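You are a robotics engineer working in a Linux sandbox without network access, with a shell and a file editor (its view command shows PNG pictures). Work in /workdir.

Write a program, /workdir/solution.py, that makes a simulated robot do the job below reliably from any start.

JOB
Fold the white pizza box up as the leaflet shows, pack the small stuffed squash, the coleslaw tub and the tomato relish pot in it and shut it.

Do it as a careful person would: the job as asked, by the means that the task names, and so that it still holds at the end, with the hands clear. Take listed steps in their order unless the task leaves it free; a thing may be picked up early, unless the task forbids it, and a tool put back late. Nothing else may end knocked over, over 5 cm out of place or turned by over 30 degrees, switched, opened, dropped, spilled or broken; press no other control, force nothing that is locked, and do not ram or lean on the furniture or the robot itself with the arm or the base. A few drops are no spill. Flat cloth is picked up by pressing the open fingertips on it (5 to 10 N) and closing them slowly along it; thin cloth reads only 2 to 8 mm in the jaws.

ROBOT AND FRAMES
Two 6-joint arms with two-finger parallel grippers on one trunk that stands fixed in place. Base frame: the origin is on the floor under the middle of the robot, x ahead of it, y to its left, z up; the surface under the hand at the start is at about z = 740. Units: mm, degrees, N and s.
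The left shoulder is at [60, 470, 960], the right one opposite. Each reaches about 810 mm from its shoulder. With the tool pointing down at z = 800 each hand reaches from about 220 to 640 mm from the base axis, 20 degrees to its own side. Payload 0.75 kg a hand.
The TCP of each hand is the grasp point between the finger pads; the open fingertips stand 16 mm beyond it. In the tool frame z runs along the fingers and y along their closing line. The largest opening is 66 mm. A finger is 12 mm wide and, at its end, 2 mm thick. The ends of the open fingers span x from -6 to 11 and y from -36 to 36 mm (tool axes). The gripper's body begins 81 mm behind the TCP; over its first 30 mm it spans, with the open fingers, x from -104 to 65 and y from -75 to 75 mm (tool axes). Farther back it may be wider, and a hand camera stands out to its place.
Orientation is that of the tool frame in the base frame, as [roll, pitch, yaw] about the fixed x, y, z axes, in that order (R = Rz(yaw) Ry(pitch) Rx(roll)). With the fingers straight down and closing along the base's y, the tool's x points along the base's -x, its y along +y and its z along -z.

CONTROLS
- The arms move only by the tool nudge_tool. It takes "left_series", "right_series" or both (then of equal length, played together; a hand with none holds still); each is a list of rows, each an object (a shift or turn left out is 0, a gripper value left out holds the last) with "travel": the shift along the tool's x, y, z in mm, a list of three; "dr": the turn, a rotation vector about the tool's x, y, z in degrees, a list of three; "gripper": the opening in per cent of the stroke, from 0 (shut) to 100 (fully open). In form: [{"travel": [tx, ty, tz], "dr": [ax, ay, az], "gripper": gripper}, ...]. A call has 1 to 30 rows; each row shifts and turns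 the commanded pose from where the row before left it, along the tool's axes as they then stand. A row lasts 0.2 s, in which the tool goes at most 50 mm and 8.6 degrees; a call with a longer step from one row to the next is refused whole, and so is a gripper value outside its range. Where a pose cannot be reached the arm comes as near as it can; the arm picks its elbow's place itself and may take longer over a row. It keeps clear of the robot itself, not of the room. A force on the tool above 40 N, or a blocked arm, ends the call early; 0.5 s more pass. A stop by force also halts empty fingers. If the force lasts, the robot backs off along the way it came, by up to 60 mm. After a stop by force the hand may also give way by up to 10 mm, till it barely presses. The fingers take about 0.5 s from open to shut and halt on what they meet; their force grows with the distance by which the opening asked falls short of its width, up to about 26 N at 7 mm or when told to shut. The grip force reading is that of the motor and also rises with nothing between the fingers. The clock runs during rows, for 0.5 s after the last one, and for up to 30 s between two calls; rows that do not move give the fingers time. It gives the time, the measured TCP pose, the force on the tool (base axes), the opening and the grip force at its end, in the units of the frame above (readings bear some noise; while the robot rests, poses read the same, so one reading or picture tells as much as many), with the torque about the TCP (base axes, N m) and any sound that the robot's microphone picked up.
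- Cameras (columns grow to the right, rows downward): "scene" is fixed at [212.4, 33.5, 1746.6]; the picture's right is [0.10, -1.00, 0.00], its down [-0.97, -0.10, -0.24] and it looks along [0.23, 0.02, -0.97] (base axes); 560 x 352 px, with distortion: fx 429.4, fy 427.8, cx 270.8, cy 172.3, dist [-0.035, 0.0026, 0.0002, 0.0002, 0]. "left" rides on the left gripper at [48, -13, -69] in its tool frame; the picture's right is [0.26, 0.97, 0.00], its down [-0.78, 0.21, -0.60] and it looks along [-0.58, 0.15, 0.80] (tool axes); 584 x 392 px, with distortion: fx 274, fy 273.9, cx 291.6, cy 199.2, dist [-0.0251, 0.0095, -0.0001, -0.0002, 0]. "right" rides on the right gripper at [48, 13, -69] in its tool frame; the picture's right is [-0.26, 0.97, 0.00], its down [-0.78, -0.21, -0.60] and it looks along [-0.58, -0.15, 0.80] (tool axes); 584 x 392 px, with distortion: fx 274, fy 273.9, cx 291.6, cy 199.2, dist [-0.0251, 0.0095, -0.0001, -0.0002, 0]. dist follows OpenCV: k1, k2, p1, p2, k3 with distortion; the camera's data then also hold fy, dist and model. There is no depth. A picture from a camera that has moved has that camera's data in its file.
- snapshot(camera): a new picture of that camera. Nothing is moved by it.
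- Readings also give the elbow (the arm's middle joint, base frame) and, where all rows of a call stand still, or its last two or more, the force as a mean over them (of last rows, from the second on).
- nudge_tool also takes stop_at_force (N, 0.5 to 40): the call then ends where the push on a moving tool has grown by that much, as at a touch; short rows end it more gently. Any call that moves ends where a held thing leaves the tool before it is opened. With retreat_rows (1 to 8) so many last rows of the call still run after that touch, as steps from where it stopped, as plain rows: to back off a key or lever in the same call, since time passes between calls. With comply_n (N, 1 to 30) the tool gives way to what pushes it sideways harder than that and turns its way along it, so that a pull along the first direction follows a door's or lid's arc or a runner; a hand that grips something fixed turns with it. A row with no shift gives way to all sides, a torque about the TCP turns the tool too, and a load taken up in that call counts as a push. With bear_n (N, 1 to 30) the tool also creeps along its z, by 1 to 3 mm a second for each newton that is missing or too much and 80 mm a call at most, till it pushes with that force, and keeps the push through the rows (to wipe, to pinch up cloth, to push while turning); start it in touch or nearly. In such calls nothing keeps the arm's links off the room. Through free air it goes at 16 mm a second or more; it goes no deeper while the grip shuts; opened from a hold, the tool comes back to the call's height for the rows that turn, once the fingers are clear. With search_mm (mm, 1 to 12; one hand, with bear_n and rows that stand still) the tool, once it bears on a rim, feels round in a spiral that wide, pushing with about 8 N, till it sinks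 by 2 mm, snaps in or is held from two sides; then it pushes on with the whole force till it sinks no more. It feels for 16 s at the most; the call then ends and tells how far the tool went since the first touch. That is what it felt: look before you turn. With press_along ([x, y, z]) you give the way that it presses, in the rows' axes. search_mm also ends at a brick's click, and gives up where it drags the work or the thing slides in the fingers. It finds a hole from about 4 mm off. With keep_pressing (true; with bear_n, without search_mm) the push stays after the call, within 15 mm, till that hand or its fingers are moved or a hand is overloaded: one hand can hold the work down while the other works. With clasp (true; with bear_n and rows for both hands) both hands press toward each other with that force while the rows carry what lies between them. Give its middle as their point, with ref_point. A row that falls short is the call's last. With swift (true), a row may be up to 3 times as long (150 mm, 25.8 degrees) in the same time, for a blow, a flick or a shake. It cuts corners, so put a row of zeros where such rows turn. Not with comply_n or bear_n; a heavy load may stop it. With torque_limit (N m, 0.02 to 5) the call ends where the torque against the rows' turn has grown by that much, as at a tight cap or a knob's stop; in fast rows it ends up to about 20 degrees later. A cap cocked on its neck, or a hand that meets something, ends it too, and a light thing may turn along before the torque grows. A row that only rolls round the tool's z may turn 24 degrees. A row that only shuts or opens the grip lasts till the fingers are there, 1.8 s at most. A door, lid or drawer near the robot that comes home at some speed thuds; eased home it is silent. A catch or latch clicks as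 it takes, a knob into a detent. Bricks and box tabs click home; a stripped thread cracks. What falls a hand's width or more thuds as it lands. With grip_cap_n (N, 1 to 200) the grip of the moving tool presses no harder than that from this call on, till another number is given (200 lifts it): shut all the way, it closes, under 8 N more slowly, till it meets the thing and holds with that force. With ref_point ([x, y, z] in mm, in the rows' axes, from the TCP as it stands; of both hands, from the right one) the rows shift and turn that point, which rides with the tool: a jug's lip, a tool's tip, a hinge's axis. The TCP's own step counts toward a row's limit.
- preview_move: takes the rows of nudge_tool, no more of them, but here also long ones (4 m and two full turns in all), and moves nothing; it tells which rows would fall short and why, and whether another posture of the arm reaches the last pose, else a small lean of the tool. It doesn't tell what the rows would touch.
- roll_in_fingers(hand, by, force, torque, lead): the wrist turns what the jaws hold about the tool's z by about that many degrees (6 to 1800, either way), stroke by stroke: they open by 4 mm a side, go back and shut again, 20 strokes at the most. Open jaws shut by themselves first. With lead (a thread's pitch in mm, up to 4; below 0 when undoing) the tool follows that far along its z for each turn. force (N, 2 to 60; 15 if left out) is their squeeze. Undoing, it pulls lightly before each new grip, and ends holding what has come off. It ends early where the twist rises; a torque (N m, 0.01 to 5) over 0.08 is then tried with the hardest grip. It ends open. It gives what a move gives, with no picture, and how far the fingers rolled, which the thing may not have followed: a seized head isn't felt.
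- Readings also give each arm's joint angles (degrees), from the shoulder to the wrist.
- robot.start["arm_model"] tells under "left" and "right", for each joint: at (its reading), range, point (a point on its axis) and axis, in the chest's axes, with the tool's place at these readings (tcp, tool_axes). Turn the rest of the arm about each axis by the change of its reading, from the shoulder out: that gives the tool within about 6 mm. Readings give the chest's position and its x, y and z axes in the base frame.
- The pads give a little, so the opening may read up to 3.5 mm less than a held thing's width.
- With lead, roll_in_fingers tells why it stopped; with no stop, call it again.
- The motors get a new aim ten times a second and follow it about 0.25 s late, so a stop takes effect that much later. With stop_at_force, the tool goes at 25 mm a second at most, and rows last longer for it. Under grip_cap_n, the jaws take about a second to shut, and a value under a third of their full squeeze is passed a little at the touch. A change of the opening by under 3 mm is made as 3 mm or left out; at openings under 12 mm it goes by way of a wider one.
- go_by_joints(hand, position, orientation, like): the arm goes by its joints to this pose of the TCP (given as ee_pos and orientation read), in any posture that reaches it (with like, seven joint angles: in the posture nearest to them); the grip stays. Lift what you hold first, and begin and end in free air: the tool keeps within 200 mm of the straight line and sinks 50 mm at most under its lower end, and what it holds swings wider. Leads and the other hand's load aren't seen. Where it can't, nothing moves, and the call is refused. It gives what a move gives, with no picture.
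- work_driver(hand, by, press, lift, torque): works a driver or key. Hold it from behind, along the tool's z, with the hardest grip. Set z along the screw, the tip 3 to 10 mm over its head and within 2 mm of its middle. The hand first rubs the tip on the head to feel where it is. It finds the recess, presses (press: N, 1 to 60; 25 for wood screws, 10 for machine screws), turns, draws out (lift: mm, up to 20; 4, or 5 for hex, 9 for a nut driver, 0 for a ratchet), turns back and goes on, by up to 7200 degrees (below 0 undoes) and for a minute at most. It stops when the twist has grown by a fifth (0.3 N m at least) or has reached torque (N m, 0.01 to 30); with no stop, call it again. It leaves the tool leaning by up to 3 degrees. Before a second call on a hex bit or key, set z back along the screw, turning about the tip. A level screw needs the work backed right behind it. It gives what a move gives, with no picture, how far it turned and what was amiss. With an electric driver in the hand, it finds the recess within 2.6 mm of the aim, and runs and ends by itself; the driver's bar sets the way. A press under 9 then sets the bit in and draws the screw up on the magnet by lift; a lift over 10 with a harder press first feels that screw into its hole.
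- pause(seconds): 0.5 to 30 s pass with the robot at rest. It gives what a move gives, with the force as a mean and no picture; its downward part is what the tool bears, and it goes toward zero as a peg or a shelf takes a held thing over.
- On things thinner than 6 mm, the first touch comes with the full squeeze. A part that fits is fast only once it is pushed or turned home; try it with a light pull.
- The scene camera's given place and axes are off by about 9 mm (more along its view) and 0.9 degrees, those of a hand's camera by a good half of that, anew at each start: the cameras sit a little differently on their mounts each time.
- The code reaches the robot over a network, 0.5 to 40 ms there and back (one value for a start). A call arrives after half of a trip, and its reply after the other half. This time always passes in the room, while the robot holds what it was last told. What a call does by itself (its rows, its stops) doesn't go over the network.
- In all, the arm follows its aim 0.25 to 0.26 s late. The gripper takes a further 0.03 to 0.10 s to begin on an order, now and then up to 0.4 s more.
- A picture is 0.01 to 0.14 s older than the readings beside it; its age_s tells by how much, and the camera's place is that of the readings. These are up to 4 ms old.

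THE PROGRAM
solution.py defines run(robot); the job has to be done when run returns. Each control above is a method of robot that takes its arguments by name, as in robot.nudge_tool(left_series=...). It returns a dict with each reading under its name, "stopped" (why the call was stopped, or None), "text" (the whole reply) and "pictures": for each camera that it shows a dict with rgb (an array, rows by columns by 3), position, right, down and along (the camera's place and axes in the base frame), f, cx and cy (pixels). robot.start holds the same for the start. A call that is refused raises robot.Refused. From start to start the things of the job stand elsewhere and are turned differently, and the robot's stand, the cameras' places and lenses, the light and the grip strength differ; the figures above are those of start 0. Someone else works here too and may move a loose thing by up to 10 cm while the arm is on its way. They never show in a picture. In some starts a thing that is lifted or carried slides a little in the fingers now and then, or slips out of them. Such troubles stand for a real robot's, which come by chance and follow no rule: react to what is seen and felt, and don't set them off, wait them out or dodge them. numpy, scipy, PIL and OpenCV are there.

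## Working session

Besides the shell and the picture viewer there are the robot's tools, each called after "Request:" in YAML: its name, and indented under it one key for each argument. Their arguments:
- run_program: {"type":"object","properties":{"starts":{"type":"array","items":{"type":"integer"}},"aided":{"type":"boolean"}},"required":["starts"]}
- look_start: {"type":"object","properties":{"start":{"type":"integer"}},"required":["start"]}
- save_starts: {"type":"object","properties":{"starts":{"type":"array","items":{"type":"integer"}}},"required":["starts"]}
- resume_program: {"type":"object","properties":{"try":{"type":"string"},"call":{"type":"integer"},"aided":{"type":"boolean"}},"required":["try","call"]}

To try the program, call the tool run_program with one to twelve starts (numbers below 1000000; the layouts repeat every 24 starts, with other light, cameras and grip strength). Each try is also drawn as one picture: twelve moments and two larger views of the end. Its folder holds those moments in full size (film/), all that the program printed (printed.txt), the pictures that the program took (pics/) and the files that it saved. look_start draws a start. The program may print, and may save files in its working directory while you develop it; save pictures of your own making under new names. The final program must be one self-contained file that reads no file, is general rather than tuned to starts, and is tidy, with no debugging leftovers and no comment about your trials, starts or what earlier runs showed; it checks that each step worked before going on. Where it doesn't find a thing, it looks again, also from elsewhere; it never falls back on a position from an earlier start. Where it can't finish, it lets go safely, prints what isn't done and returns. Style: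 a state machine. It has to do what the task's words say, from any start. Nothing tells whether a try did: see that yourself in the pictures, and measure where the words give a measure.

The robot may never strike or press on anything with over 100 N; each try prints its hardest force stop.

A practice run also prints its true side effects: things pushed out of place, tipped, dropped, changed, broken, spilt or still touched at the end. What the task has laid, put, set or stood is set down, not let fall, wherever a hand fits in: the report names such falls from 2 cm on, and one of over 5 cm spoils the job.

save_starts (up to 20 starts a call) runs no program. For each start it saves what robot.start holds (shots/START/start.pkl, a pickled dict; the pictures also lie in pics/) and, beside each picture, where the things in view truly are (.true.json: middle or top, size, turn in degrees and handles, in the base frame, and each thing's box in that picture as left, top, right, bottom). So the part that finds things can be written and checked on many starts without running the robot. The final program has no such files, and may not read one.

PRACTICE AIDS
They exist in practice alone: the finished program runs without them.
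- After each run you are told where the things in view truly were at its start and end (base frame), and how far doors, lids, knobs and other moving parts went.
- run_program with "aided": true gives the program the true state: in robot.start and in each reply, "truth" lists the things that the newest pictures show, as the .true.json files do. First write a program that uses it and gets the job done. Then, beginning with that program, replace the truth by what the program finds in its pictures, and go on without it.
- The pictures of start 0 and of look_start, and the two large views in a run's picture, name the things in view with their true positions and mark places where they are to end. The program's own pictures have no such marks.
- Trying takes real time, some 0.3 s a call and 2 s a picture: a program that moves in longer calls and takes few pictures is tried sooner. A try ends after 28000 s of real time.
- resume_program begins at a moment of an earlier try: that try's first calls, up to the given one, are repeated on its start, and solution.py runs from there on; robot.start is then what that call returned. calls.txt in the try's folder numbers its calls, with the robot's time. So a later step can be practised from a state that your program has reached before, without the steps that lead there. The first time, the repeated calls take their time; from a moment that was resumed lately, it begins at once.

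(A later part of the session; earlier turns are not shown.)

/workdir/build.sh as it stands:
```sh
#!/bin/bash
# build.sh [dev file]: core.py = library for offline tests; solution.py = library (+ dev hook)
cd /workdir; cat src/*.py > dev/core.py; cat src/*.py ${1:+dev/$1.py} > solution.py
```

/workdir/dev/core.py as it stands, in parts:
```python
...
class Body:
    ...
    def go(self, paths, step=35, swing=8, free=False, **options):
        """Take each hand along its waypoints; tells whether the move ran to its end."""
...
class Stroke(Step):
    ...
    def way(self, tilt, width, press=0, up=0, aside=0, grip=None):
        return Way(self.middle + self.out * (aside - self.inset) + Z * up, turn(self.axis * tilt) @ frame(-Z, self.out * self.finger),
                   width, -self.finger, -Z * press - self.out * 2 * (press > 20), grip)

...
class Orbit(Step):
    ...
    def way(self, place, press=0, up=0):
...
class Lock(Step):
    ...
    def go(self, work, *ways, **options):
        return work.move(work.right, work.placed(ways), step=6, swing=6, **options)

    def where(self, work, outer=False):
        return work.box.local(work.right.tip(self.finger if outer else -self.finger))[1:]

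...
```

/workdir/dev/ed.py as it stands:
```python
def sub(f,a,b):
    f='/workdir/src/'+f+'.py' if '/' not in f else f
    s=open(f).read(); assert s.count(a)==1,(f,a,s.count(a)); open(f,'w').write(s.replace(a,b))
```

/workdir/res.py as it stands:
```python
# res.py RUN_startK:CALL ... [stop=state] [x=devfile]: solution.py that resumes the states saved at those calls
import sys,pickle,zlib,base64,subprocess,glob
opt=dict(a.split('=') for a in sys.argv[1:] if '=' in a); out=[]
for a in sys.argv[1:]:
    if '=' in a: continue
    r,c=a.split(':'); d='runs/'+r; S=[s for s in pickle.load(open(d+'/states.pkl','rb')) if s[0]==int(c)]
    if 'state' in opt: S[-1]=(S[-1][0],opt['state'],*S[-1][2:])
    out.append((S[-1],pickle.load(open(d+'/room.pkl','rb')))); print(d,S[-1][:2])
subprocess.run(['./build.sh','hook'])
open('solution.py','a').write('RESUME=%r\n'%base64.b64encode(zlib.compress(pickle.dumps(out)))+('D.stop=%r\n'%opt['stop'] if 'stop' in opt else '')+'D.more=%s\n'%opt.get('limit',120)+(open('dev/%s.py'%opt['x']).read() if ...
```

```bash
cd /workdir/dev; cat > _f.py <<'E'
from ed import sub
sub('g_fold','''        self.go(work, self.way(y - 76, 55, -15, close + 5, 4, 3), self.way(y - 84, 52.5, -12, close, 6, 3))
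        self.go(work, self.way(y - 87, 52, -12, close, 12, 4))
        for onward, press in ((94, 14), (106, 23)):  # the ears hold it up until the sides are upright
            if self.where(work)[1] > 53:
                self.go(work, self.way(y - onward, 53, -12, close, press - 4, press / 3),
                        self.way(y - onward - 8, 51, -12, close, press, press / 3))
''','''        z = 52 - np.clip(self.where(work)[1] - 59, 0, 5)  # lower, if the hand trails above its aim
        self.go(work, self.way(y - 76, z + 3, -17, close + 5, 4, 3), self.way(y - 84, z + .5, -15, close, 6, 3))
        self.go(work, self.way(y - 87, z, -14, close, 12, 4))
        if self.where(work)[1] > 53:
            self.go(work, self.way(y - 94, z + 2, -14, close, 8, 4), self.way(y - 104, z - 1, -14, close, 15, 5))
''')
sub('g_fold','''        y, z = self.where(work)
        hinge = y + hand.opening - self.ROLL
''','''        y, z = self.where(work)
        if z > 53:
            return False
        hinge = y + hand.opening - self.ROLL
''')
sub('g_fold','''        self.step_off(work)
        return True

    def step_off(self, work):
        """The inner fingertip takes the load over, near its crease, and the outer finger goes back behind the wall."""
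''','''        return self.step_off(work)

    def step_off(self, work):
        """The inner fingertip takes the load over, near its crease, and the outer finger goes back behind the wall.

        Tells whether the inner wall went down in front of the ears.
        """
''')
sub('g_fold','''        self.go(work, self.way(y + 6, z, -12, self.WIDE, 9, 1))
        self.go(work, self.way(y + 5, z, -12, self.CLOSE, 9, 1))
''','''        if self.where(work)[1] > 49.7:
            return False
        self.go(work, self.way(y + 6, z, -12, self.WIDE, 9, 1))
        self.go(work, self.way(y + 5, z, -12, self.CLOSE, 9, 1))
        return True
''')
E
python3 _f.py; cd ..; grep -h "step_off" runs/11[23]_start*/out.txt | awk 'NR%4==2{print $12}' | tr -d ']' | sort -n | tr '\n' ' '; python3 res.py 113_start142:374 113_start139:326 113_start139:347 112_start129:314 stop=square_ears limit=100
```

```text
F F F F F F F F F F F F F F F F F F F F F F F F F F F F runs/113_start142 (374, 'lock_front')
runs/113_start139 (326, 'lock_front')
runs/113_start139 (347, 'set_front')
runs/112_start129 (314, 'lock_front')
```

Request:
resume_program:
  try: "runs/113_start142"
  call: 374
  aided: true

```text
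start 142: the program ran to its end; ended at 640 s after 43 calls; force stops 0; side effects: none; picture: runs/119_start142/film.png
truly, at the start (base frame, mm): white pizza box middle [312.0, -291.0, 741.0], turned 178.0 degrees; small stuffed squash middle [462.0, 81.0, 768.0], turned -65.0 degrees; white pizza box inside top [311.0, -293.0, 743.0], turned 178.0 degrees; coleslaw tub middle [353.0, 31.0, 769.0], turned -65.0 degrees; tomato relish pot middle [283.0, -1.0, 765.0], turned -65.0 degrees; white pizza box inner wall middle [318.0, -125.0, 741.0], turned to -0.0 degrees (shut 90.0, open 0.0); cherry cheese board middle [394.0, 50.0, 745.0], turned -65.0 degrees; white pizza box wall top middle [317.0, -152.0, 741.0], turned to -0.0 degrees (shut 90.0, open 0.0); white pizza box left back ear middle [433.0, -407.0, 741.0], turned to 0.0 degrees (shut 90.0, open 0.0); white pizza box back wall middle [308.0, -403.0, 741.0], turned to -0.0 degrees (shut 90.0, open 0.0); white pizza box front wall middle [316.0, -180.0, 741.0], turned to -0.0 degrees (shut 90.0, open 0.0); white pizza box left lid wing middle [420.0, -516.0, 741.0], turned to 0.0 degrees (shut 90.0, open 0.0); white pizza box left side middle [438.0, -296.0, 741.0], turned to 0.0 degrees (shut 90.0, open 0.0); white pizza box right front ear middle [190.0, -175.0, 741.0], turned to -0.0 degrees (shut 90.0, open 0.0); white pizza box lid middle [304.0, -509.0, 741.0], turned to 0.0 degrees (shut 90.0, open 0.0); pizza box leaflet middle [615.0, -340.0, 873.0], turned -87.0 degrees
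truly, at the end (base frame, mm): white pizza box middle [359.0, -311.0, 741.0], turned 173.0 degrees; small stuffed squash middle [462.0, 86.0, 768.0], turned -68.0 degrees; white pizza box inside top [359.0, -313.0, 743.0], turned 173.0 degrees; coleslaw tub middle [352.0, 41.0, 769.0], turned -68.0 degrees; tomato relish pot middle [280.0, 12.0, 765.0], turned -68.0 degrees; white pizza box wall top middle [369.0, -229.0, 791.0], turned to 84.0 degrees (shut 90.0, open 0.0); white pizza box inner wall middle [369.0, -232.0, 767.0], turned to 95.1 degrees (shut 90.0, open 0.0); white pizza box front wall middle [370.0, -225.0, 766.0], turned to 89.4 degrees (shut 90.0, open 0.0); white pizza box right side middle [258.0, -299.0, 766.0], turned to 89.6 degrees (shut 90.0, open 0.0); white pizza box left side middle [460.0, -324.0, 766.0], turned to 89.7 degrees (shut 90.0, open 0.0); white pizza box right back ear middle [272.0, -395.0, 766.0], turned to 68.0 degrees (shut 90.0, open 0.0); white pizza box left back ear middle [423.0, -415.0, 766.0], turned to 65.8 degrees (shut 90.0, open 0.0); white pizza box back wall middle [345.0, -422.0, 741.0], turned to -0.0 degrees (shut 90.0, open 0.0); pizza box leaflet middle [615.0, -340.0, 873.0], turned -87.0 degrees; white pizza box lid middle [332.0, -527.0, 741.0], turned to 0.0 degrees (shut 90.0, open 0.0); white pizza box right lid wing middle [216.0, -516.0, 742.0], turned to 0.4 degrees (shut 90.0, open 0.0)
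truly, parts that move: white pizza box inner wall turns from 90 (shut) to 0 (open) degrees: -0 at the start, -1.4 to 105.7 on the way, 95.1 at the end; white pizza box wall top turns from 90 (shut) to 0 (open) degrees: -0 at the start, -0 to 99.1 on the way, 84 at the end; white pizza box left back ear turns from 90 (shut) to 0 (open) degrees: 0 at the start, 0 to 66 on the way, 65.8 at the end; white pizza box back wall turns from 90 (shut) to 0 (open) degrees: -0 at the start, -0.7 to 1.3 on the way, -0 at the end; white pizza box front wall turns from 90 (shut) to 0 (open) degrees: -0 at the start, -0 to 90.5 on the way, 89.4 at the end; white pizza box left lid wing turns from 90 (shut) to 0 (open) degrees: 0 at the start, 0 to 0.3 on the way, 0.3 at the end; white pizza box left side turns from 90 (shut) to 0 (open) degrees: 0 at the start, 0 to 90.1 on the way, 89.7 at the end; white pizza box right front ear turns from 90 (shut) to 0 (open) degrees: -0 at the start, -0 to 93.5 on the way, 89.6 at the end
```

```bash
cd /workdir; grep "free_ears\|step_off\|roll_over\|push_up\|STOP\|PRINT\|^==" runs/119_start142/out.txt | cut -c1-170
```

```text
== lock_front call 374 t 0 cpu 0 angles ns=78 fs=78 nfe=69 ffe=77 nbe=68 fbe=63 fw=49 wt=63
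   389 home_in:432<push_up r e [-1.0 -4.5 -4.3] tip [-14.5 121.8 66.8] F [0.7 1.0 1.9] op 47.9/0 box 369,-253 -7
   390 home_in:436<push_up r e [-0.8 0.0 -0.9] tip [-14.3 126.3 70.0] F [-3.5 -4.0 -0.1] op 47.9/0 box 369,-253 -7
   391 push_up:1809<carry_out r e [2.0 0.9 2.8] tip [-13.2 76.1 61.0] F [3.1 5.0 1.1] op 47.9/0 ns=84 nfe=88 ffe=99 fw=68 wt=91 iw=2 box 368,-280 -7
   392 push_up:1812<carry_out r e [3.5 -2.2 0.5] tip [-12.7 65.7 51.4] F [3.5 4.7 0.5] op 36.4/2 ns=90 fs=90 nfe=93 ffe=89 fw=78 wt=98 iw=4 box 368,-290 -7
   393 push_up:1813<carry_out r e [2.0 -3.4 0.4] tip [-13.6 65.7 50.7] F [4.1 6.3 7.0] op 36.0/1 wt=96 iw=6 box 367,-294 -7
   394 roll_over:1830<carry_out r e [1.7 -0.7 7.6] tip [-13.6 65.0 49.3] F [2.6 3.8 15.4] op 36.0/1 wt=93 iw=13 box 367,-294 -7
   395 free_ears:1841<carry_out r e [-2.7 -2.2 0.1] tip [-14.4 68.2 50.6] F [1.7 4.5 5.1] op 32.3/6 nfe=89 wt=96 iw=8 box 362,-304 -7
   396 free_ears:1847<carry_out r e [2.3 -8.5 0.1] tip [-13.5 66.9 51.3] F [1.5 2.9 2.4] op 36.0/0 iw=6 box 365,-312 -7
   397 free_ears:1848<carry_out r e [3.1 -7.6 0.5] tip [-13.0 68.1 51.2] F [-4.7 -4.4 16.1] op 27.5/1 box 365,-312 -7
   398 free_ears:1852<carry_out r e [2.2 -7.6 0.3] tip [-12.8 90.4 51.2] F [-2.3 6.4 23.8] op 27.9/2 fw=82 wt=99 iw=-1 box 364,-317 -7
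   399 free_ears:1852<carry_out r e [2.1 -9.5 0.5] tip [-12.6 87.2 51.4] F [-2.2 6.3 28.7] op 20.7/0 fw=85 box 363,-322 -7
   400 free_ears:1855<carry_out r e [2.6 -9.8 0.5] tip [-12.1 86.6 51.0] F [-2.1 -0.0 8.5] op 21.1/1 wt=96 iw=5 box 363,-322 -7
   401 step_off:1865<free_ears r e [8.5 -17.2 -0.8] tip [-8.8 54.3 47.3] F [1.9 2.5 4.3] op 20.1/0 iw=8 box 365,-330 -7
   402 step_off:1867<free_ears r e [10.5 -20.2 -3.1] tip [-8.9 47.3 45.8] F [-0.7 -1.0 0.6] op 47.6/0 box 366,-327 -8
   403 step_off:1870<free_ears r e [7.0 -5.7 -5.5] tip [-9.3 51.1 41.6] F [0.9 -4.4 8.6] op 47.9/2 fw=83 wt=89 iw=23 box 366,-307 -7
   404 step_off:1871<free_ears r e [0.3 -2.3 -7.4] tip [-9.3 58.3 40.2] F [3.7 4.0 -0.4] op 37.7/8 wt=86 iw=31 box 360,-312 -6
   405 roll_over:1830<carry_out r e [-0.9 -1.6 -0.9] tip [-9.4 57.8 39.5] F [3.8 4.5 6.1] op 37.4/7 box 359,-312 -6
   406 roll_over:1830<carry_out r e [-1.6 -3.0 0.6] tip [-9.1 58.3 37.5] F [3.3 2.9 3.9] op 36.7/3 fw=85 iw=36 box 358,-313 -6
   407 roll_over:1830<carry_out r e [-1.9 -2.0 1.9] tip [-9.3 60.8 32.5] F [3.3 0.3 3.5] op 33.3/6 wt=85 iw=48 box 358,-312 -6
  STOP stopped in row 1 (right hand): the held thing left the tool; the commanded pose is now the measured one
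   408 roll_over:1830<carry_out r e [0.0 0.0 0.0] tip [-9.5 63.2 31.3] F [-0.6 -0.5 2.6] op 33.0/1 fw=88 wt=97 iw=38 box 357,-313 -6
   409 roll_over:1830<carry_out r e [-2.4 -3.4 -2.1] tip [-8.8 70.1 16.8] F [-0.2 -1.1 18.5] op 22.1/10 iw=61 box 357,-312 -6
   410 roll_over:1830<carry_out r e [-1.5 -5.7 -1.6] tip [-9.2 70.6 16.5] F [-1.6 -2.2 13.5] op 21.8/32 box 357,-312 -7
== square_ears call 417 t 640 cpu 3 angles ns=90 fs=89 nfe=89 ffe=89 nbe=68 fbe=65 fw=90 wt=83 iw=96
```

```bash
cd /workdir; grep -h "step_off" runs/11[2-7]_start*/out.txt | awk 'NR%4==2{print $10 "," $11}' | tr -d ']' | sort -t, -k2 -n | tr '\n' ' '; cd dev; cat > _f.py <<'E'
from ed import sub
sub('g_fold','''self.way(y - 9, z, 0, self.STRIDE, 24, 9, True), self.way(y - 9, z, 8, self.STRIDE, 17, 6, True))''','''self.way(y - 9, z, 0, self.STRIDE, 23, 8, True), self.way(y - 8, z, 8, self.STRIDE, 17, 5, True))''')
E
python3 _f.py; cd ..; ./build.sh hook
```

```text
51.3,40.9 50.3,41.2 44.8,41.7 46.6,41.7 47.6,42.0 52.9,42.0 47.2,42.1 47.3,42.1 47.8,42.1 51.1,42.2 54.9,42.2 44.6,42.3 47.8,42.3 41.5,42.5 52.0,42.8 45.0,43.3 51.1,43.4 42.8,43.6 52.9,43.8 50.2,44.0 44.9,44.1 54.6,44.3 54.4,44.5 45.6,44.9 49.7,44.9 52.9,45.0 59.4,45.6 62.5,47.2 64.0,48.2 64.3,49.3 64.8,49.4 66.3,49.7 
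```

Request:
run_program:
  starts: [143,144,145,146,147,148,149,150,151,152,153,154]
  aided: true

```text
start 143: the program ran to its end; ended at 1024 s after 618 calls; force stops 0; side effects: none; picture: runs/120_start143/film.png
truly, at the start (base frame, mm): white pizza box middle [456.0, -148.0, 741.0], turned -172.0 degrees; small stuffed squash middle [536.0, 212.0, 768.0], turned -82.0 degrees; white pizza box inside top [456.0, -149.0, 743.0], turned -172.0 degrees; coleslaw tub middle [418.0, 194.0, 769.0], turned -82.0 degrees; tomato relish pot middle [341.0, 183.0, 765.0], turned -82.0 degrees; white pizza box right side middle [330.0, -164.0, 741.0], turned to 0.0 degrees (shut 90.0, open 0.0); white pizza box right front ear middle [316.0, -53.0, 741.0], turned to -0.0 degrees (shut 90.0, open 0.0); cherry cheese board middle [462.0, 201.0, 745.0], turned -82.0 degrees; white pizza box front wall middle [441.0, -37.0, 741.0], turned to -0.0 degrees (shut 90.0, open 0.0); white pizza box right back ear middle [345.0, -274.0, 741.0], turned to 0.0 degrees (shut 90.0, open 0.0); white pizza box wall top middle [437.0, -10.0, 741.0], turned to -0.0 degrees (shut 90.0, open 0.0); white pizza box inner wall middle [434.0, 18.0, 741.0], turned to -0.0 degrees (shut 90.0, open 0.0); white pizza box back wall middle [470.0, -258.0, 741.0], turned to -0.0 degrees (shut 90.0, open 0.0); white pizza box left side middle [581.0, -131.0, 741.0], turned to 0.0 degrees (shut 90.0, open 0.0); white pizza box left front ear middle [566.0, -20.0, 741.0], turned to -0.0 degrees (shut 90.0, open 0.0); white pizza box right lid wing middle [369.0, -381.0, 741.0], turned to 0.0 degrees (shut 90.0, open 0.0)
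truly, at the end (base frame, mm): white pizza box middle [443.0, -120.0, 741.0], turned 116.0 degrees; small stuffed squash middle [419.0, -83.0, 761.0], turned 116.0 degrees; white pizza box inside top [442.0, -121.0, 743.0], turned 116.0 degrees; coleslaw tub middle [489.0, -145.0, 762.0], turned 99.0 degrees; tomato relish pot middle [429.0, -171.0, 758.0], turned 157.0 degrees; white pizza box left back ear middle [403.0, -222.0, 765.0], turned to 95.0 degrees (shut 90.0, open 0.0); white pizza box left side middle [488.0, -211.0, 766.0], turned to 91.2 degrees (shut 90.0, open 0.0)
truly, parts that move: white pizza box right side turns from 90 (shut) to 0 (open) degrees: 0 at the start, 0 to 146.3 on the way, 91.1 at the end; white pizza box right front ear turns from 90 (shut) to 0 (open) degrees: -0 at the start, -23.5 to 125.8 on the way, 89.6 at the end; white pizza box front wall turns from 90 (shut) to 0 (open) degrees: -0 at the start, -0.2 to 90.5 on the way, 89.5 at the end; white pizza box right back ear turns from 90 (shut) to 0 (open) degrees: 0 at the start, -23.9 to 168.7 on the way, 96.5 at the end; white pizza box wall top turns from 90 (shut) to 0 (open) degrees: -0 at the start, -0 to 138.8 on the way, 94.6 at the end; white pizza box inner wall turns from 90 (shut) to 0 (open) degrees: -0 at the start, -2 to 105.5 on the way, 84.6 at the end; white pizza box back wall turns from 90 (shut) to 0 (open) degrees: -0 at the start, -1 to 90.7 on the way, 90.6 at the end; white pizza box left side turns from 90 (shut) to 0 (open) degrees: 0 at the start, 0 to 149.5 on the way, 91.2 at the end

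start 144: the program ran to its end; ended at 1113 s after 680 calls; force stops 0; side effects: none; picture: runs/120_start144/film.png
truly, at the start (base frame, mm): white pizza box middle [437.0, -16.0, 741.0], turned 175.0 degrees; small stuffed squash middle [590.0, 323.0, 768.0], turned -76.0 degrees; white pizza box inside top [437.0, -17.0, 743.0], turned 175.0 degrees; coleslaw tub middle [473.0, 294.0, 769.0], turned -76.0 degrees; tomato relish pot middle [399.0, 275.0, 765.0], turned -76.0 degrees; white pizza box right side middle [311.0, -5.0, 741.0], turned to 0.0 degrees (shut 90.0, open 0.0); white pizza box right front ear middle [321.0, 107.0, 741.0], turned to -0.0 degrees (shut 90.0, open 0.0); white pizza box right back ear middle [302.0, -116.0, 741.0], turned to 0.0 degrees (shut 90.0, open 0.0); white pizza box front wall middle [446.0, 95.0, 741.0], turned to -0.0 degrees (shut 90.0, open 0.0); white pizza box back wall middle [428.0, -127.0, 741.0], turned to -0.0 degrees (shut 90.0, open 0.0); white pizza box wall top middle [449.0, 123.0, 741.0], turned to -0.0 degrees (shut 90.0, open 0.0); white pizza box inner wall middle [451.0, 150.0, 741.0], turned to -0.0 degrees (shut 90.0, open 0.0); white pizza box right lid wing middle [303.0, -226.0, 741.0], turned to 0.0 degrees (shut 90.0, open 0.0); cherry cheese board middle [517.0, 305.0, 745.0], turned -76.0 degrees; white pizza box lid middle [419.0, -232.0, 741.0], turned to 0.0 degrees (shut 90.0, open 0.0); white pizza box left side middle [563.0, -26.0, 741.0], turned to 0.0 degrees (shut 90.0, open 0.0)
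truly, at the end (base frame, mm): white pizza box middle [405.0, -147.0, 741.0], turned 120.0 degrees; small stuffed squash middle [380.0, -110.0, 761.0], turned -61.0 degrees; white pizza box inside top [404.0, -148.0, 743.0], turned 120.0 degrees; coleslaw tub middle [452.0, -166.0, 762.0], turned 131.0 degrees; tomato relish pot middle [391.0, -204.0, 758.0], turned 107.0 degrees; white pizza box left back ear middle [371.0, -252.0, 766.0], turned to 94.1 degrees (shut 90.0, open 0.0); checked napkin middle [603.0, -655.0, 760.0], its own corners [[695.0, -612.0, 741.0], [656.0, -704.0, 741.0], [617.0, -771.0, 756.0], [504.0, -533.0, 741.0]], 30% lying open; cherry cheese board middle [517.0, 305.0, 745.0], turned -76.0 degrees; white pizza box left lid wing middle [451.0, -234.0, 770.0], turned to 87.9 degrees (shut 90.0, open 0.0); white pizza box left side middle [455.0, -235.0, 766.0], turned to 90.4 degrees (shut 90.0, open 0.0); white pizza box back wall middle [330.0, -190.0, 766.0], turned to 89.1 degrees (shut 90.0, open 0.0); white pizza box lid middle [400.0, -150.0, 789.0], turned to 91.7 degrees (shut 90.0, open 0.0)
truly, parts that move: white pizza box right side turns from 90 (shut) to 0 (open) degrees: 0 at the start, 0 to 146.7 on the way, 89.9 at the end; white pizza box right front ear turns from 90 (shut) to 0 (open) degrees: -0 at the start, -24.6 to 123 on the way, 89.6 at the end; white pizza box right back ear turns from 90 (shut) to 0 (open) degrees: 0 at the start, -25 to 171.9 on the way, 98 at the end; white pizza box front wall turns from 90 (shut) to 0 (open) degrees: -0 at the start, -0.2 to 90.5 on the way, 89.4 at the end; white pizza box back wall turns from 90 (shut) to 0 (open) degrees: -0 at the start, -1.5 to 91.4 on the way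, 89.1 at the end; white pizza box wall top turns from 90 (shut) to 0 (open) degrees: -0 at the start, -0 to 136.8 on the way, 84.4 at the end; white pizza box inner wall turns from 90 (shut) to 0 (open) degrees: -0 at the start, -2.4 to 108.6 on the way, 94.7 at the end; white pizza box right lid wing turns from 90 (shut) to 0 (open) degrees: 0 at the start, 0 to 93.8 on the way, 87.8 at the end

start 145: the program ran to its end; ended at 1100 s after 693 calls; force stops 3, the hardest at 40 N; side effects: none; picture: runs/120_start145/film.png
truly, at the start (base frame, mm): white pizza box middle [479.0, -153.0, 741.0], turned -169.0 degrees; small stuffed squash middle [706.0, 208.0, 768.0], turned -76.0 degrees; white pizza box inside top [480.0, -154.0, 743.0], turned -169.0 degrees; coleslaw tub middle [590.0, 180.0, 769.0], turned -76.0 degrees; tomato relish pot middle [515.0, 162.0, 765.0], turned -76.0 degrees; white pizza box right side middle [356.0, -177.0, 741.0], turned to 0.0 degrees (shut 90.0, open 0.0); white pizza box right front ear middle [334.0, -67.0, 741.0], turned to -0.0 degrees (shut 90.0, open 0.0); white pizza box right back ear middle [378.0, -286.0, 741.0], turned to 0.0 degrees (shut 90.0, open 0.0); white pizza box front wall middle [458.0, -44.0, 741.0], turned to -0.0 degrees (shut 90.0, open 0.0); white pizza box back wall middle [501.0, -262.0, 741.0], turned to -0.0 degrees (shut 90.0, open 0.0); white pizza box wall top middle [452.0, -16.0, 741.0], turned to -0.0 degrees (shut 90.0, open 0.0); white pizza box inner wall middle [447.0, 11.0, 741.0], turned to -0.0 degrees (shut 90.0, open 0.0); white pizza box left side middle [603.0, -128.0, 741.0], turned to 0.0 degrees (shut 90.0, open 0.0); white pizza box right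 lid wing middle [409.0, -392.0, 741.0], turned to 0.0 degrees (shut 90.0, open 0.0); white pizza box left front ear middle [581.0, -18.0, 741.0], turned to -0.0 degrees (shut 90.0, open 0.0); white pizza box lid middle [522.0, -366.0, 741.0], turned to 0.0 degrees (shut 90.0, open 0.0)
truly, at the end (base frame, mm): white pizza box middle [425.0, -123.0, 741.0], turned 123.0 degrees; small stuffed squash middle [393.0, -89.0, 761.0], turned 124.0 degrees; white pizza box inside top [423.0, -123.0, 743.0], turned 123.0 degrees; coleslaw tub middle [468.0, -144.0, 762.0], turned -153.0 degrees; tomato relish pot middle [413.0, -186.0, 758.0], turned -174.0 degrees; white pizza box left back ear middle [398.0, -228.0, 765.0], turned to 96.1 degrees (shut 90.0, open 0.0); white pizza box left lid wing middle [476.0, -205.0, 770.0], turned to 88.0 degrees (shut 90.0, open 0.0); white pizza box left side middle [480.0, -207.0, 766.0], turned to 91.1 degrees (shut 90.0, open 0.0); white pizza box back wall middle [352.0, -170.0, 766.0], turned to 90.3 degrees (shut 90.0, open 0.0)
truly, parts that move: white pizza box right side turns from 90 (shut) to 0 (open) degrees: 0 at the start, 0 to 146.6 on the way, 90.8 at the end; white pizza box right front ear turns from 90 (shut) to 0 (open) degrees: -0 at the start, -24.2 to 120.2 on the way, 89.6 at the end; white pizza box right back ear turns from 90 (shut) to 0 (open) degrees: 0 at the start, -24.6 to 168.3 on the way, 95.5 at the end; white pizza box front wall turns from 90 (shut) to 0 (open) degrees: -0 at the start, -0.3 to 90.2 on the way, 89.5 at the end; white pizza box back wall turns from 90 (shut) to 0 (open) degrees: -0 at the start, -0.2 to 90.7 on the way, 90.3 at the end; white pizza box wall top turns from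 90 (shut) to 0 (open) degrees: -0 at the start, -0.1 to 135.4 on the way, 83.5 at the end; white pizza box inner wall turns from 90 (shut) to 0 (open) degrees: -0 at the start, -1.9 to 107 on the way, 95.6 at the end; white pizza box left side turns from 90 (shut) to 0 (open) degrees: 0 at the start, 0 to 148.3 on the way, 91.1 at the end

start 146: the program ran to its end; ended at 1029 s after 647 calls; force stops 0; side effects: none; picture: runs/120_start146/film.png
truly, at the start (base frame, mm): white pizza box middle [383.0, -87.0, 741.0], turned 176.0 degrees; small stuffed squash middle [542.0, 233.0, 768.0], turned -89.0 degrees; white pizza box inside top [383.0, -88.0, 743.0], turned 176.0 degrees; coleslaw tub middle [422.0, 231.0, 769.0], turned -89.0 degrees; tomato relish pot middle [345.0, 229.0, 765.0], turned -89.0 degrees; white pizza box right side middle [258.0, -78.0, 741.0], turned to 0.0 degrees (shut 90.0, open 0.0); white pizza box front wall middle [391.0, 24.0, 741.0], turned to -0.0 degrees (shut 90.0, open 0.0); white pizza box back wall middle [376.0, -198.0, 741.0], turned to -0.0 degrees (shut 90.0, open 0.0); white pizza box wall top middle [393.0, 52.0, 741.0], turned to -0.0 degrees (shut 90.0, open 0.0); white pizza box right front ear middle [266.0, 34.0, 741.0], turned to -0.0 degrees (shut 90.0, open 0.0); white pizza box right back ear middle [250.0, -188.0, 741.0], turned to 0.0 degrees (shut 90.0, open 0.0); white pizza box inner wall middle [395.0, 80.0, 741.0], turned to -0.0 degrees (shut 90.0, open 0.0); cherry cheese board middle [467.0, 231.0, 745.0], turned -89.0 degrees; white pizza box left side middle [509.0, -95.0, 741.0], turned to 0.0 degrees (shut 90.0, open 0.0); white pizza box left front ear middle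 [517.0, 17.0, 741.0], turned to -0.0 degrees (shut 90.0, open 0.0); white pizza box left back ear middle [502.0, -206.0, 741.0], turned to 0.0 degrees (shut 90.0, open 0.0)
truly, at the end (base frame, mm): white pizza box middle [397.0, -126.0, 741.0], turned 124.0 degrees; small stuffed squash middle [372.0, -90.0, 761.0], turned -55.0 degrees; white pizza box inside top [396.0, -127.0, 743.0], turned 124.0 degrees; coleslaw tub middle [443.0, -145.0, 762.0], turned 114.0 degrees; tomato relish pot middle [386.0, -183.0, 758.0], turned 150.0 degrees; white pizza box left back ear middle [370.0, -234.0, 765.0], turned to 90.0 degrees (shut 90.0, open 0.0); checked napkin middle [603.0, -705.0, 760.0], its own corners [[695.0, -662.0, 741.0], [656.0, -754.0, 741.0], [617.0, -821.0, 756.0], [504.0, -583.0, 741.0]], 30% lying open; cherry cheese board middle [467.0, 231.0, 745.0], turned -89.0 degrees; white pizza box left side middle [454.0, -209.0, 766.0], turned to 91.1 degrees (shut 90.0, open 0.0); white pizza box back wall middle [326.0, -175.0, 766.0], turned to 89.3 degrees (shut 90.0, open 0.0)
truly, parts that move: white pizza box right side turns from 90 (shut) to 0 (open) degrees: 0 at the start, 0 to 147.2 on the way, 89.9 at the end; white pizza box front wall turns from 90 (shut) to 0 (open) degrees: -0 at the start, -0.2 to 90.5 on the way, 89.4 at the end; white pizza box back wall turns from 90 (shut) to 0 (open) degrees: -0 at the start, -1.4 to 90.5 on the way, 89.3 at the end; white pizza box wall top turns from 90 (shut) to 0 (open) degrees: -0 at the start, -0.1 to 147.4 on the way, 85.4 at the end; white pizza box right front ear turns from 90 (shut) to 0 (open) degrees: -0 at the start, -26 to 126.5 on the way, 89.6 at the end; white pizza box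 right back ear turns from 90 (shut) to 0 (open) degrees: 0 at the start, -26.4 to 172 on the way, 90 at the end; white pizza box inner wall turns from 90 (shut) to 0 (open) degrees: -0 at the start, -2.7 to 109.2 on the way, 93.7 at the end; white pizza box left side turns from 90 (shut) to 0 (open) degrees: 0 at the start, 0 to 147.6 on the way, 91.1 at the end

start 147: the program ran to its end; ended at 996 s after 622 calls; force stops 1, the hardest at 40 N; side effects: none; picture: runs/120_start147/film.png
truly, at the start (base frame, mm): white pizza box middle [396.0, -74.0, 741.0], turned 169.0 degrees; small stuffed squash middle [539.0, 224.0, 768.0], turned -95.0 degrees; white pizza box inside top [396.0, -76.0, 743.0], turned 169.0 degrees; coleslaw tub middle [420.0, 234.0, 769.0], turned -95.0 degrees; tomato relish pot middle [343.0, 241.0, 765.0], turned -95.0 degrees; white pizza box right side middle [273.0, -50.0, 741.0], turned to 0.0 degrees (shut 90.0, open 0.0); white pizza box front wall middle [418.0, 35.0, 741.0], turned to -0.0 degrees (shut 90.0, open 0.0); white pizza box right front ear middle [294.0, 60.0, 741.0], turned to -0.0 degrees (shut 90.0, open 0.0); white pizza box back wall middle [375.0, -184.0, 741.0], turned to -0.0 degrees (shut 90.0, open 0.0); white pizza box right back ear middle [251.0, -159.0, 741.0], turned to 0.0 degrees (shut 90.0, open 0.0); white pizza box wall top middle [423.0, 62.0, 741.0], turned to -0.0 degrees (shut 90.0, open 0.0); white pizza box inner wall middle [429.0, 89.0, 741.0], turned to -0.0 degrees (shut 90.0, open 0.0); white pizza box left side middle [520.0, -99.0, 741.0], turned to 0.0 degrees (shut 90.0, open 0.0); white pizza box left front ear middle [542.0, 12.0, 741.0], turned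 to -0.0 degrees (shut 90.0, open 0.0); white pizza box left back ear middle [499.0, -207.0, 741.0], turned to 0.0 degrees (shut 90.0, open 0.0); white pizza box lid middle [355.0, -288.0, 741.0], turned to -0.0 degrees (shut 90.0, open 0.0)
truly, at the end (base frame, mm): white pizza box middle [417.0, -132.0, 741.0], turned 118.0 degrees; small stuffed squash middle [395.0, -91.0, 761.0], turned -61.0 degrees; white pizza box inside top [415.0, -133.0, 743.0], turned 118.0 degrees; coleslaw tub middle [459.0, -155.0, 762.0], turned 122.0 degrees; tomato relish pot middle [402.0, -186.0, 758.0], turned 98.0 degrees; white pizza box left back ear middle [380.0, -235.0, 765.0], turned to 96.3 degrees (shut 90.0, open 0.0); checked napkin middle [603.0, -704.0, 760.0], its own corners [[695.0, -662.0, 741.0], [656.0, -754.0, 741.0], [617.0, -821.0, 756.0], [504.0, -583.0, 741.0]], 30% lying open; white pizza box left side middle [464.0, -222.0, 766.0], turned to 91.2 degrees (shut 90.0, open 0.0); cherry cheese board middle [465.0, 230.0, 745.0], turned -95.0 degrees; white pizza box back wall middle [340.0, -173.0, 766.0], turned to 90.0 degrees (shut 90.0, open 0.0)
truly, parts that move: white pizza box right side turns from 90 (shut) to 0 (open) degrees: 0 at the start, 0 to 139.2 on the way, 91.2 at the end; white pizza box front wall turns from 90 (shut) to 0 (open) degrees: -0 at the start, -0.2 to 91.4 on the way, 89.4 at the end; white pizza box right front ear turns from 90 (shut) to 0 (open) degrees: -0 at the start, -9.6 to 127.6 on the way, 89.6 at the end; white pizza box back wall turns from 90 (shut) to 0 (open) degrees: -0 at the start, -0.9 to 90.7 on the way, 90 at the end; white pizza box right back ear turns from 90 (shut) to 0 (open) degrees: 0 at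 the start, -9.5 to 172 on the way, 98.1 at the end; white pizza box wall top turns from 90 (shut) to 0 (open) degrees: -0 at the start, -0 to 132.9 on the way, 87.7 at the end; white pizza box inner wall turns from 90 (shut) to 0 (open) degrees: -0 at the start, -2.6 to 106.4 on the way, 91.5 at the end; white pizza box left side turns from 90 (shut) to 0 (open) degrees: 0 at the start, 0 to 146.9 on the way, 91.2 at the end

start 148: the program ran to its end; ended at 1092 s after 656 calls; force stops 1, the hardest at 40 N; side effects: none; picture: runs/120_start148/film.png
truly, at the start (base frame, mm): white pizza box middle [427.0, -85.0, 741.0], turned 163.0 degrees; small stuffed squash middle [495.0, 248.0, 768.0], turned -71.0 degrees; white pizza box inside top [426.0, -87.0, 743.0], turned 163.0 degrees; coleslaw tub middle [381.0, 209.0, 769.0], turned -71.0 degrees; tomato relish pot middle [308.0, 185.0, 765.0], turned -71.0 degrees; cherry cheese board middle [424.0, 224.0, 745.0], turned -71.0 degrees; white pizza box right side middle [307.0, -47.0, 741.0], turned to 0.0 degrees (shut 90.0, open 0.0); white pizza box right back ear middle [274.0, -153.0, 741.0], turned to 0.0 degrees (shut 90.0, open 0.0); white pizza box inner wall middle [477.0, 74.0, 741.0], turned to -0.0 degrees (shut 90.0, open 0.0); white pizza box right front ear middle [340.0, 60.0, 741.0], turned to -0.0 degrees (shut 90.0, open 0.0); white pizza box back wall middle [394.0, -191.0, 741.0], turned to -0.0 degrees (shut 90.0, open 0.0); white pizza box front wall middle [460.0, 21.0, 741.0], turned to -0.0 degrees (shut 90.0, open 0.0); white pizza box wall top middle [469.0, 48.0, 741.0], turned to -0.0 degrees (shut 90.0, open 0.0); white pizza box left side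 middle [547.0, -123.0, 741.0], turned to 0.0 degrees (shut 90.0, open 0.0); white pizza box right lid wing middle [250.0, -261.0, 741.0], turned to 0.0 degrees (shut 90.0, open 0.0); white pizza box lid middle [362.0, -292.0, 741.0], turned to 0.0 degrees (shut 90.0, open 0.0)
truly, at the end (base frame, mm): white pizza box middle [381.0, -107.0, 741.0], turned 132.0 degrees; small stuffed squash middle [347.0, -83.0, 761.0], turned 133.0 degrees; white pizza box inside top [379.0, -108.0, 743.0], turned 132.0 degrees; coleslaw tub middle [429.0, -124.0, 762.0], turned 130.0 degrees; tomato relish pot middle [379.0, -165.0, 758.0], turned 123.0 degrees; checked napkin middle [553.0, -705.0, 760.0], its own corners [[645.0, -662.0, 741.0], [606.0, -754.0, 741.0], [567.0, -821.0, 756.0], [454.0, -583.0, 741.0]], 30% lying open; white pizza box left back ear middle [369.0, -216.0, 765.0], turned to 94.7 degrees (shut 90.0, open 0.0); cherry cheese board middle [424.0, 224.0, 745.0], turned -71.0 degrees
truly, parts that move: white pizza box right side turns from 90 (shut) to 0 (open) degrees: 0 at the start, 0 to 147.7 on the way, 90 at the end; white pizza box right back ear turns from 90 (shut) to 0 (open) degrees: 0 at the start, -27.8 to 170.4 on the way, 93.8 at the end; white pizza box inner wall turns from 90 (shut) to 0 (open) degrees: -0 at the start, -2.8 to 101.7 on the way, 95.9 at the end; white pizza box right front ear turns from 90 (shut) to 0 (open) degrees: -0 at the start, -27.4 to 129 on the way, 89.6 at the end; white pizza box back wall turns from 90 (shut) to 0 (open) degrees: -0 at the start, -0.6 to 90.7 on the way, 88 at the end; white pizza box front wall turns from 90 (shut) to 0 (open) degrees: -0 at the start, -0.2 to 90.6 on the way, 89.5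 at the end; white pizza box wall top turns from 90 (shut) to 0 (open) degrees: -0 at the start, -0 to 148.9 on the way, 83.2 at the end; white pizza box left side turns from 90 (shut) to 0 (open) degrees: 0 at the start, 0 to 147.1 on the way, 91.1 at the end

start 149: the program ran to its end; ended at 1010 s after 615 calls; force stops 0; side effects: small stuffed squash was let fall 5 cm into its place; picture: runs/120_start149/film.png
truly, at the start (base frame, mm): white pizza box middle [357.0, -168.0, 741.0], turned -178.0 degrees; small stuffed squash middle [456.0, 114.0, 768.0], turned -104.0 degrees; white pizza box inside top [357.0, -170.0, 743.0], turned -178.0 degrees; coleslaw tub middle [340.0, 142.0, 769.0], turned -104.0 degrees; tomato relish pot middle [265.0, 160.0, 765.0], turned -104.0 degrees; cherry cheese board middle [384.0, 131.0, 745.0], turned -104.0 degrees; white pizza box inner wall middle [351.0, -2.0, 741.0], turned to -0.0 degrees (shut 90.0, open 0.0); white pizza box front wall middle [353.0, -57.0, 741.0], turned to -0.0 degrees (shut 90.0, open 0.0); white pizza box wall top middle [352.0, -29.0, 741.0], turned to -0.0 degrees (shut 90.0, open 0.0); white pizza box right side middle [231.0, -173.0, 741.0], turned to 0.0 degrees (shut 90.0, open 0.0); white pizza box right front ear middle [227.0, -61.0, 741.0], turned to -0.0 degrees (shut 90.0, open 0.0); white pizza box left front ear middle [479.0, -51.0, 741.0], turned to -0.0 degrees (shut 90.0, open 0.0); white pizza box left side middle [483.0, -164.0, 741.0], turned to 0.0 degrees (shut 90.0, open 0.0); white pizza box back wall middle [361.0, -280.0, 741.0], turned to -0.0 degrees (shut 90.0, open 0.0); white pizza box right back ear middle [235.0, -284.0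, 741.0], turned to 0.0 degrees (shut 90.0, open 0.0); white pizza box left back ear middle [487.0, -274.0, 741.0], turned to 0.0 degrees (shut 90.0, open 0.0)
truly, at the end (base frame, mm): white pizza box middle [382.0, -145.0, 741.0], turned 111.0 degrees; small stuffed squash middle [358.0, -105.0, 761.0], turned 111.0 degrees; white pizza box inside top [380.0, -145.0, 743.0], turned 111.0 degrees; coleslaw tub middle [424.0, -174.0, 762.0], turned 101.0 degrees; tomato relish pot middle [356.0, -197.0, 758.0], turned 65.0 degrees; white pizza box left back ear middle [333.0, -242.0, 765.0], turned to 96.0 degrees (shut 90.0, open 0.0); white pizza box left side middle [418.0, -239.0, 766.0], turned to 91.1 degrees (shut 90.0, open 0.0); checked napkin middle [503.0, -804.0, 760.0], its own corners [[595.0, -762.0, 741.0], [556.0, -854.0, 741.0], [517.0, -921.0, 756.0], [404.0, -683.0, 741.0]], 30% lying open; white pizza box back wall middle [301.0, -176.0, 766.0], turned to 90.4 degrees (shut 90.0, open 0.0)
truly, parts that move: white pizza box inner wall turns from 90 (shut) to 0 (open) degrees: -0 at the start, -0.1 to 105 on the way, 93.3 at the end; white pizza box front wall turns from 90 (shut) to 0 (open) degrees: -0 at the start, -0.2 to 90.5 on the way, 89.4 at the end; white pizza box wall top turns from 90 (shut) to 0 (open) degrees: -0 at the start, -0 to 140 on the way, 85.8 at the end; white pizza box right side turns from 90 (shut) to 0 (open) degrees: 0 at the start, 0 to 145.6 on the way, 90.8 at the end; white pizza box right front ear turns from 90 (shut) to 0 (open) degrees: -0 at the start, -21.6 to 126.3 on the way, 89.6 at the end; white pizza box left front ear turns from 90 (shut) to 0 (open) degrees: -0 at the start, -28.6 to 121.9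 on the way, 89.6 at the end; white pizza box left side turns from 90 (shut) to 0 (open) degrees: 0 at the start, 0 to 148.4 on the way, 91.1 at the end; white pizza box back wall turns from 90 (shut) to 0 (open) degrees: -0 at the start, -1.6 to 90.7 on the way, 90.4 at the end

start 150: the program ran to its end; ended at 1041 s after 635 calls; force stops 0; side effects: none; picture: runs/120_start150/film.png
truly, at the start (base frame, mm): white pizza box middle [410.0, -210.0, 741.0], turned -177.0 degrees; small stuffed squash middle [480.0, 126.0, 768.0], turned -86.0 degrees; white pizza box inside top [410.0, -212.0, 743.0], turned -177.0 degrees; coleslaw tub middle [361.0, 117.0, 769.0], turned -86.0 degrees; tomato relish pot middle [284.0, 111.0, 765.0], turned -86.0 degrees; cherry cheese board middle [406.0, 120.0, 745.0], turned -86.0 degrees; white pizza box right side middle [284.0, -217.0, 741.0], turned to 0.0 degrees (shut 90.0, open 0.0); white pizza box front wall middle [404.0, -99.0, 741.0], turned to -0.0 degrees (shut 90.0, open 0.0); white pizza box back wall middle [416.0, -321.0, 741.0], turned to -0.0 degrees (shut 90.0, open 0.0); white pizza box right front ear middle [278.0, -105.0, 741.0], turned to -0.0 degrees (shut 90.0, open 0.0); white pizza box right back ear middle [290.0, -327.0, 741.0], turned to 0.0 degrees (shut 90.0, open 0.0); white pizza box wall top middle [402.0, -71.0, 741.0], turned to -0.0 degrees (shut 90.0, open 0.0); white pizza box inner wall middle [400.0, -44.0, 741.0], turned to -0.0 degrees (shut 90.0, open 0.0); white pizza box left side middle [536.0, -203.0, 741.0], turned to 0.0 degrees (shut 90.0, open 0.0); white pizza box left front ear middle [529.0, -91.0, 741.0], turned to -0.0 degrees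 (shut 90.0, open 0.0); white pizza box left back ear middle [542.0, -313.0, 741.0], turned to 0.0 degrees (shut 90.0, open 0.0)
truly, at the end (base frame, mm): white pizza box middle [378.0, -133.0, 741.0], turned 123.0 degrees; small stuffed squash middle [344.0, -101.0, 761.0], turned 124.0 degrees; white pizza box inside top [377.0, -134.0, 743.0], turned 123.0 degrees; coleslaw tub middle [423.0, -153.0, 762.0], turned 133.0 degrees; tomato relish pot middle [369.0, -189.0, 758.0], turned 58.0 degrees; white pizza box left back ear middle [349.0, -240.0, 765.0], turned to 90.0 degrees (shut 90.0, open 0.0); white pizza box left lid wing middle [429.0, -216.0, 770.0], turned to 88.0 degrees (shut 90.0, open 0.0); white pizza box left side middle [434.0, -217.0, 766.0], turned to 91.1 degrees (shut 90.0, open 0.0); checked napkin middle [553.0, -805.0, 760.0], its own corners [[645.0, -762.0, 741.0], [606.0, -854.0, 741.0], [567.0, -921.0, 756.0], [454.0, -683.0, 741.0]], 30% lying open; white pizza box back wall middle [305.0, -181.0, 766.0], turned to 88.8 degrees (shut 90.0, open 0.0)
truly, parts that move: white pizza box right side turns from 90 (shut) to 0 (open) degrees: 0 at the start, 0 to 146.4 on the way, 91 at the end; white pizza box front wall turns from 90 (shut) to 0 (open) degrees: -0 at the start, -0.2 to 90.5 on the way, 89.4 at the end; white pizza box back wall turns from 90 (shut) to 0 (open) degrees: -0 at the start, -1.3 to 90.2 on the way, 88.8 at the end; white pizza box right front ear turns from 90 (shut) to 0 (open) degrees: -0 at the start, -23.9 to 126.9 on the way, 89.6 at the end; white pizza box right back ear turns from 90 (shut) to 0 (open) degrees: 0 at the start, -24.2 to 163.6 on the way, 90 at the end; white pizza box wall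 top turns from 90 (shut) to 0 (open) degrees: -0 at the start, -0 to 145.5 on the way, 86.1 at the end; white pizza box inner wall turns from 90 (shut) to 0 (open) degrees: -0 at the start, -2.6 to 105.8 on the way, 93 at the end; white pizza box left side turns from 90 (shut) to 0 (open) degrees: 0 at the start, 0 to 148.4 on the way, 91.1 at the end

start 151: the program ran to its end; ended at 1057 s after 627 calls; force stops 0; side effects: none; picture: runs/120_start151/film.png
truly, at the start (base frame, mm): white pizza box middle [320.0, -24.0, 741.0], turned 179.0 degrees; small stuffed squash middle [415.0, 276.0, 768.0], turned 88.0 degrees; white pizza box inside top [320.0, -25.0, 743.0], turned 179.0 degrees; coleslaw tub middle [535.0, 273.0, 769.0], turned 88.0 degrees; tomato relish pot middle [612.0, 271.0, 765.0], turned 88.0 degrees; white pizza box left side middle [446.0, -26.0, 741.0], turned to 0.0 degrees (shut 90.0, open 0.0); white pizza box front wall middle [322.0, 88.0, 741.0], turned to -0.0 degrees (shut 90.0, open 0.0); white pizza box back wall middle [318.0, -135.0, 741.0], turned to -0.0 degrees (shut 90.0, open 0.0); white pizza box wall top middle [322.0, 115.0, 741.0], turned to -0.0 degrees (shut 90.0, open 0.0); white pizza box left front ear middle [448.0, 86.0, 741.0], turned to -0.0 degrees (shut 90.0, open 0.0); white pizza box left back ear middle [443.0, -137.0, 741.0], turned to 0.0 degrees (shut 90.0, open 0.0); white pizza box right side middle [193.0, -21.0, 741.0], turned to -0.0 degrees (shut 90.0, open 0.0); white pizza box inner wall middle [323.0, 143.0, 741.0], turned to -0.0 degrees (shut 90.0, open 0.0); white pizza box right front ear middle [196.0, 91.0, 741.0], turned to -0.0 degrees (shut 90.0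, open 0.0); white pizza box right back ear middle [192.0, -132.0, 741.0], turned to 0.0 degrees (shut 90.0, open 0.0); cherry cheese board middle [490.0, 274.0, 745.0], turned 88.0 degrees
truly, at the end (base frame, mm): white pizza box middle [359.0, -80.0, 741.0], turned 139.0 degrees; small stuffed squash middle [321.0, -52.0, 761.0], turned 138.0 degrees; white pizza box inside top [358.0, -82.0, 743.0], turned 139.0 degrees; coleslaw tub middle [409.0, -84.0, 762.0], turned 4.0 degrees; tomato relish pot middle [362.0, -134.0, 758.0], turned 38.0 degrees; checked napkin middle [553.0, -704.0, 760.0], its own corners [[645.0, -662.0, 741.0], [606.0, -754.0, 741.0], [567.0, -821.0, 756.0], [454.0, -583.0, 741.0]], 30% lying open; cherry cheese board middle [490.0, 274.0, 745.0], turned 88.0 degrees; white pizza box left back ear middle [361.0, -190.0, 765.0], turned to 95.1 degrees (shut 90.0, open 0.0)
truly, parts that move: white pizza box left side turns from 90 (shut) to 0 (open) degrees: 0 at the start, 0 to 148 on the way, 91.1 at the end; white pizza box front wall turns from 90 (shut) to 0 (open) degrees: -0 at the start, -0.2 to 90.5 on the way, 89.4 at the end; white pizza box back wall turns from 90 (shut) to 0 (open) degrees: -0 at the start, -0.7 to 90.7 on the way, 88.8 at the end; white pizza box wall top turns from 90 (shut) to 0 (open) degrees: -0 at the start, -0.1 to 146 on the way, 89.1 at the end; white pizza box left front ear turns from 90 (shut) to 0 (open) degrees: -0 at the start, -27.8 to 123.2 on the way, 89.6 at the end; white pizza box left back ear turns from 90 (shut) to 0 (open) degrees: 0 at the start, -27.8 to 169.1 on the way, 95.1 at the end; white pizza box right side turns from 90 (shut) to 0 (open) degrees: -0 at the start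, -0 to 146.2 on the way, 89.8 at the end; white pizza box inner wall turns from 90 (shut) to 0 (open) degrees: -0 at the start, -2.6 to 109.6 on the way, 90.1 at the end

start 152: the program ran to its end; ended at 1126 s after 692 calls; force stops 1, the hardest at 40 N; side effects: none; picture: runs/120_start152/film.png
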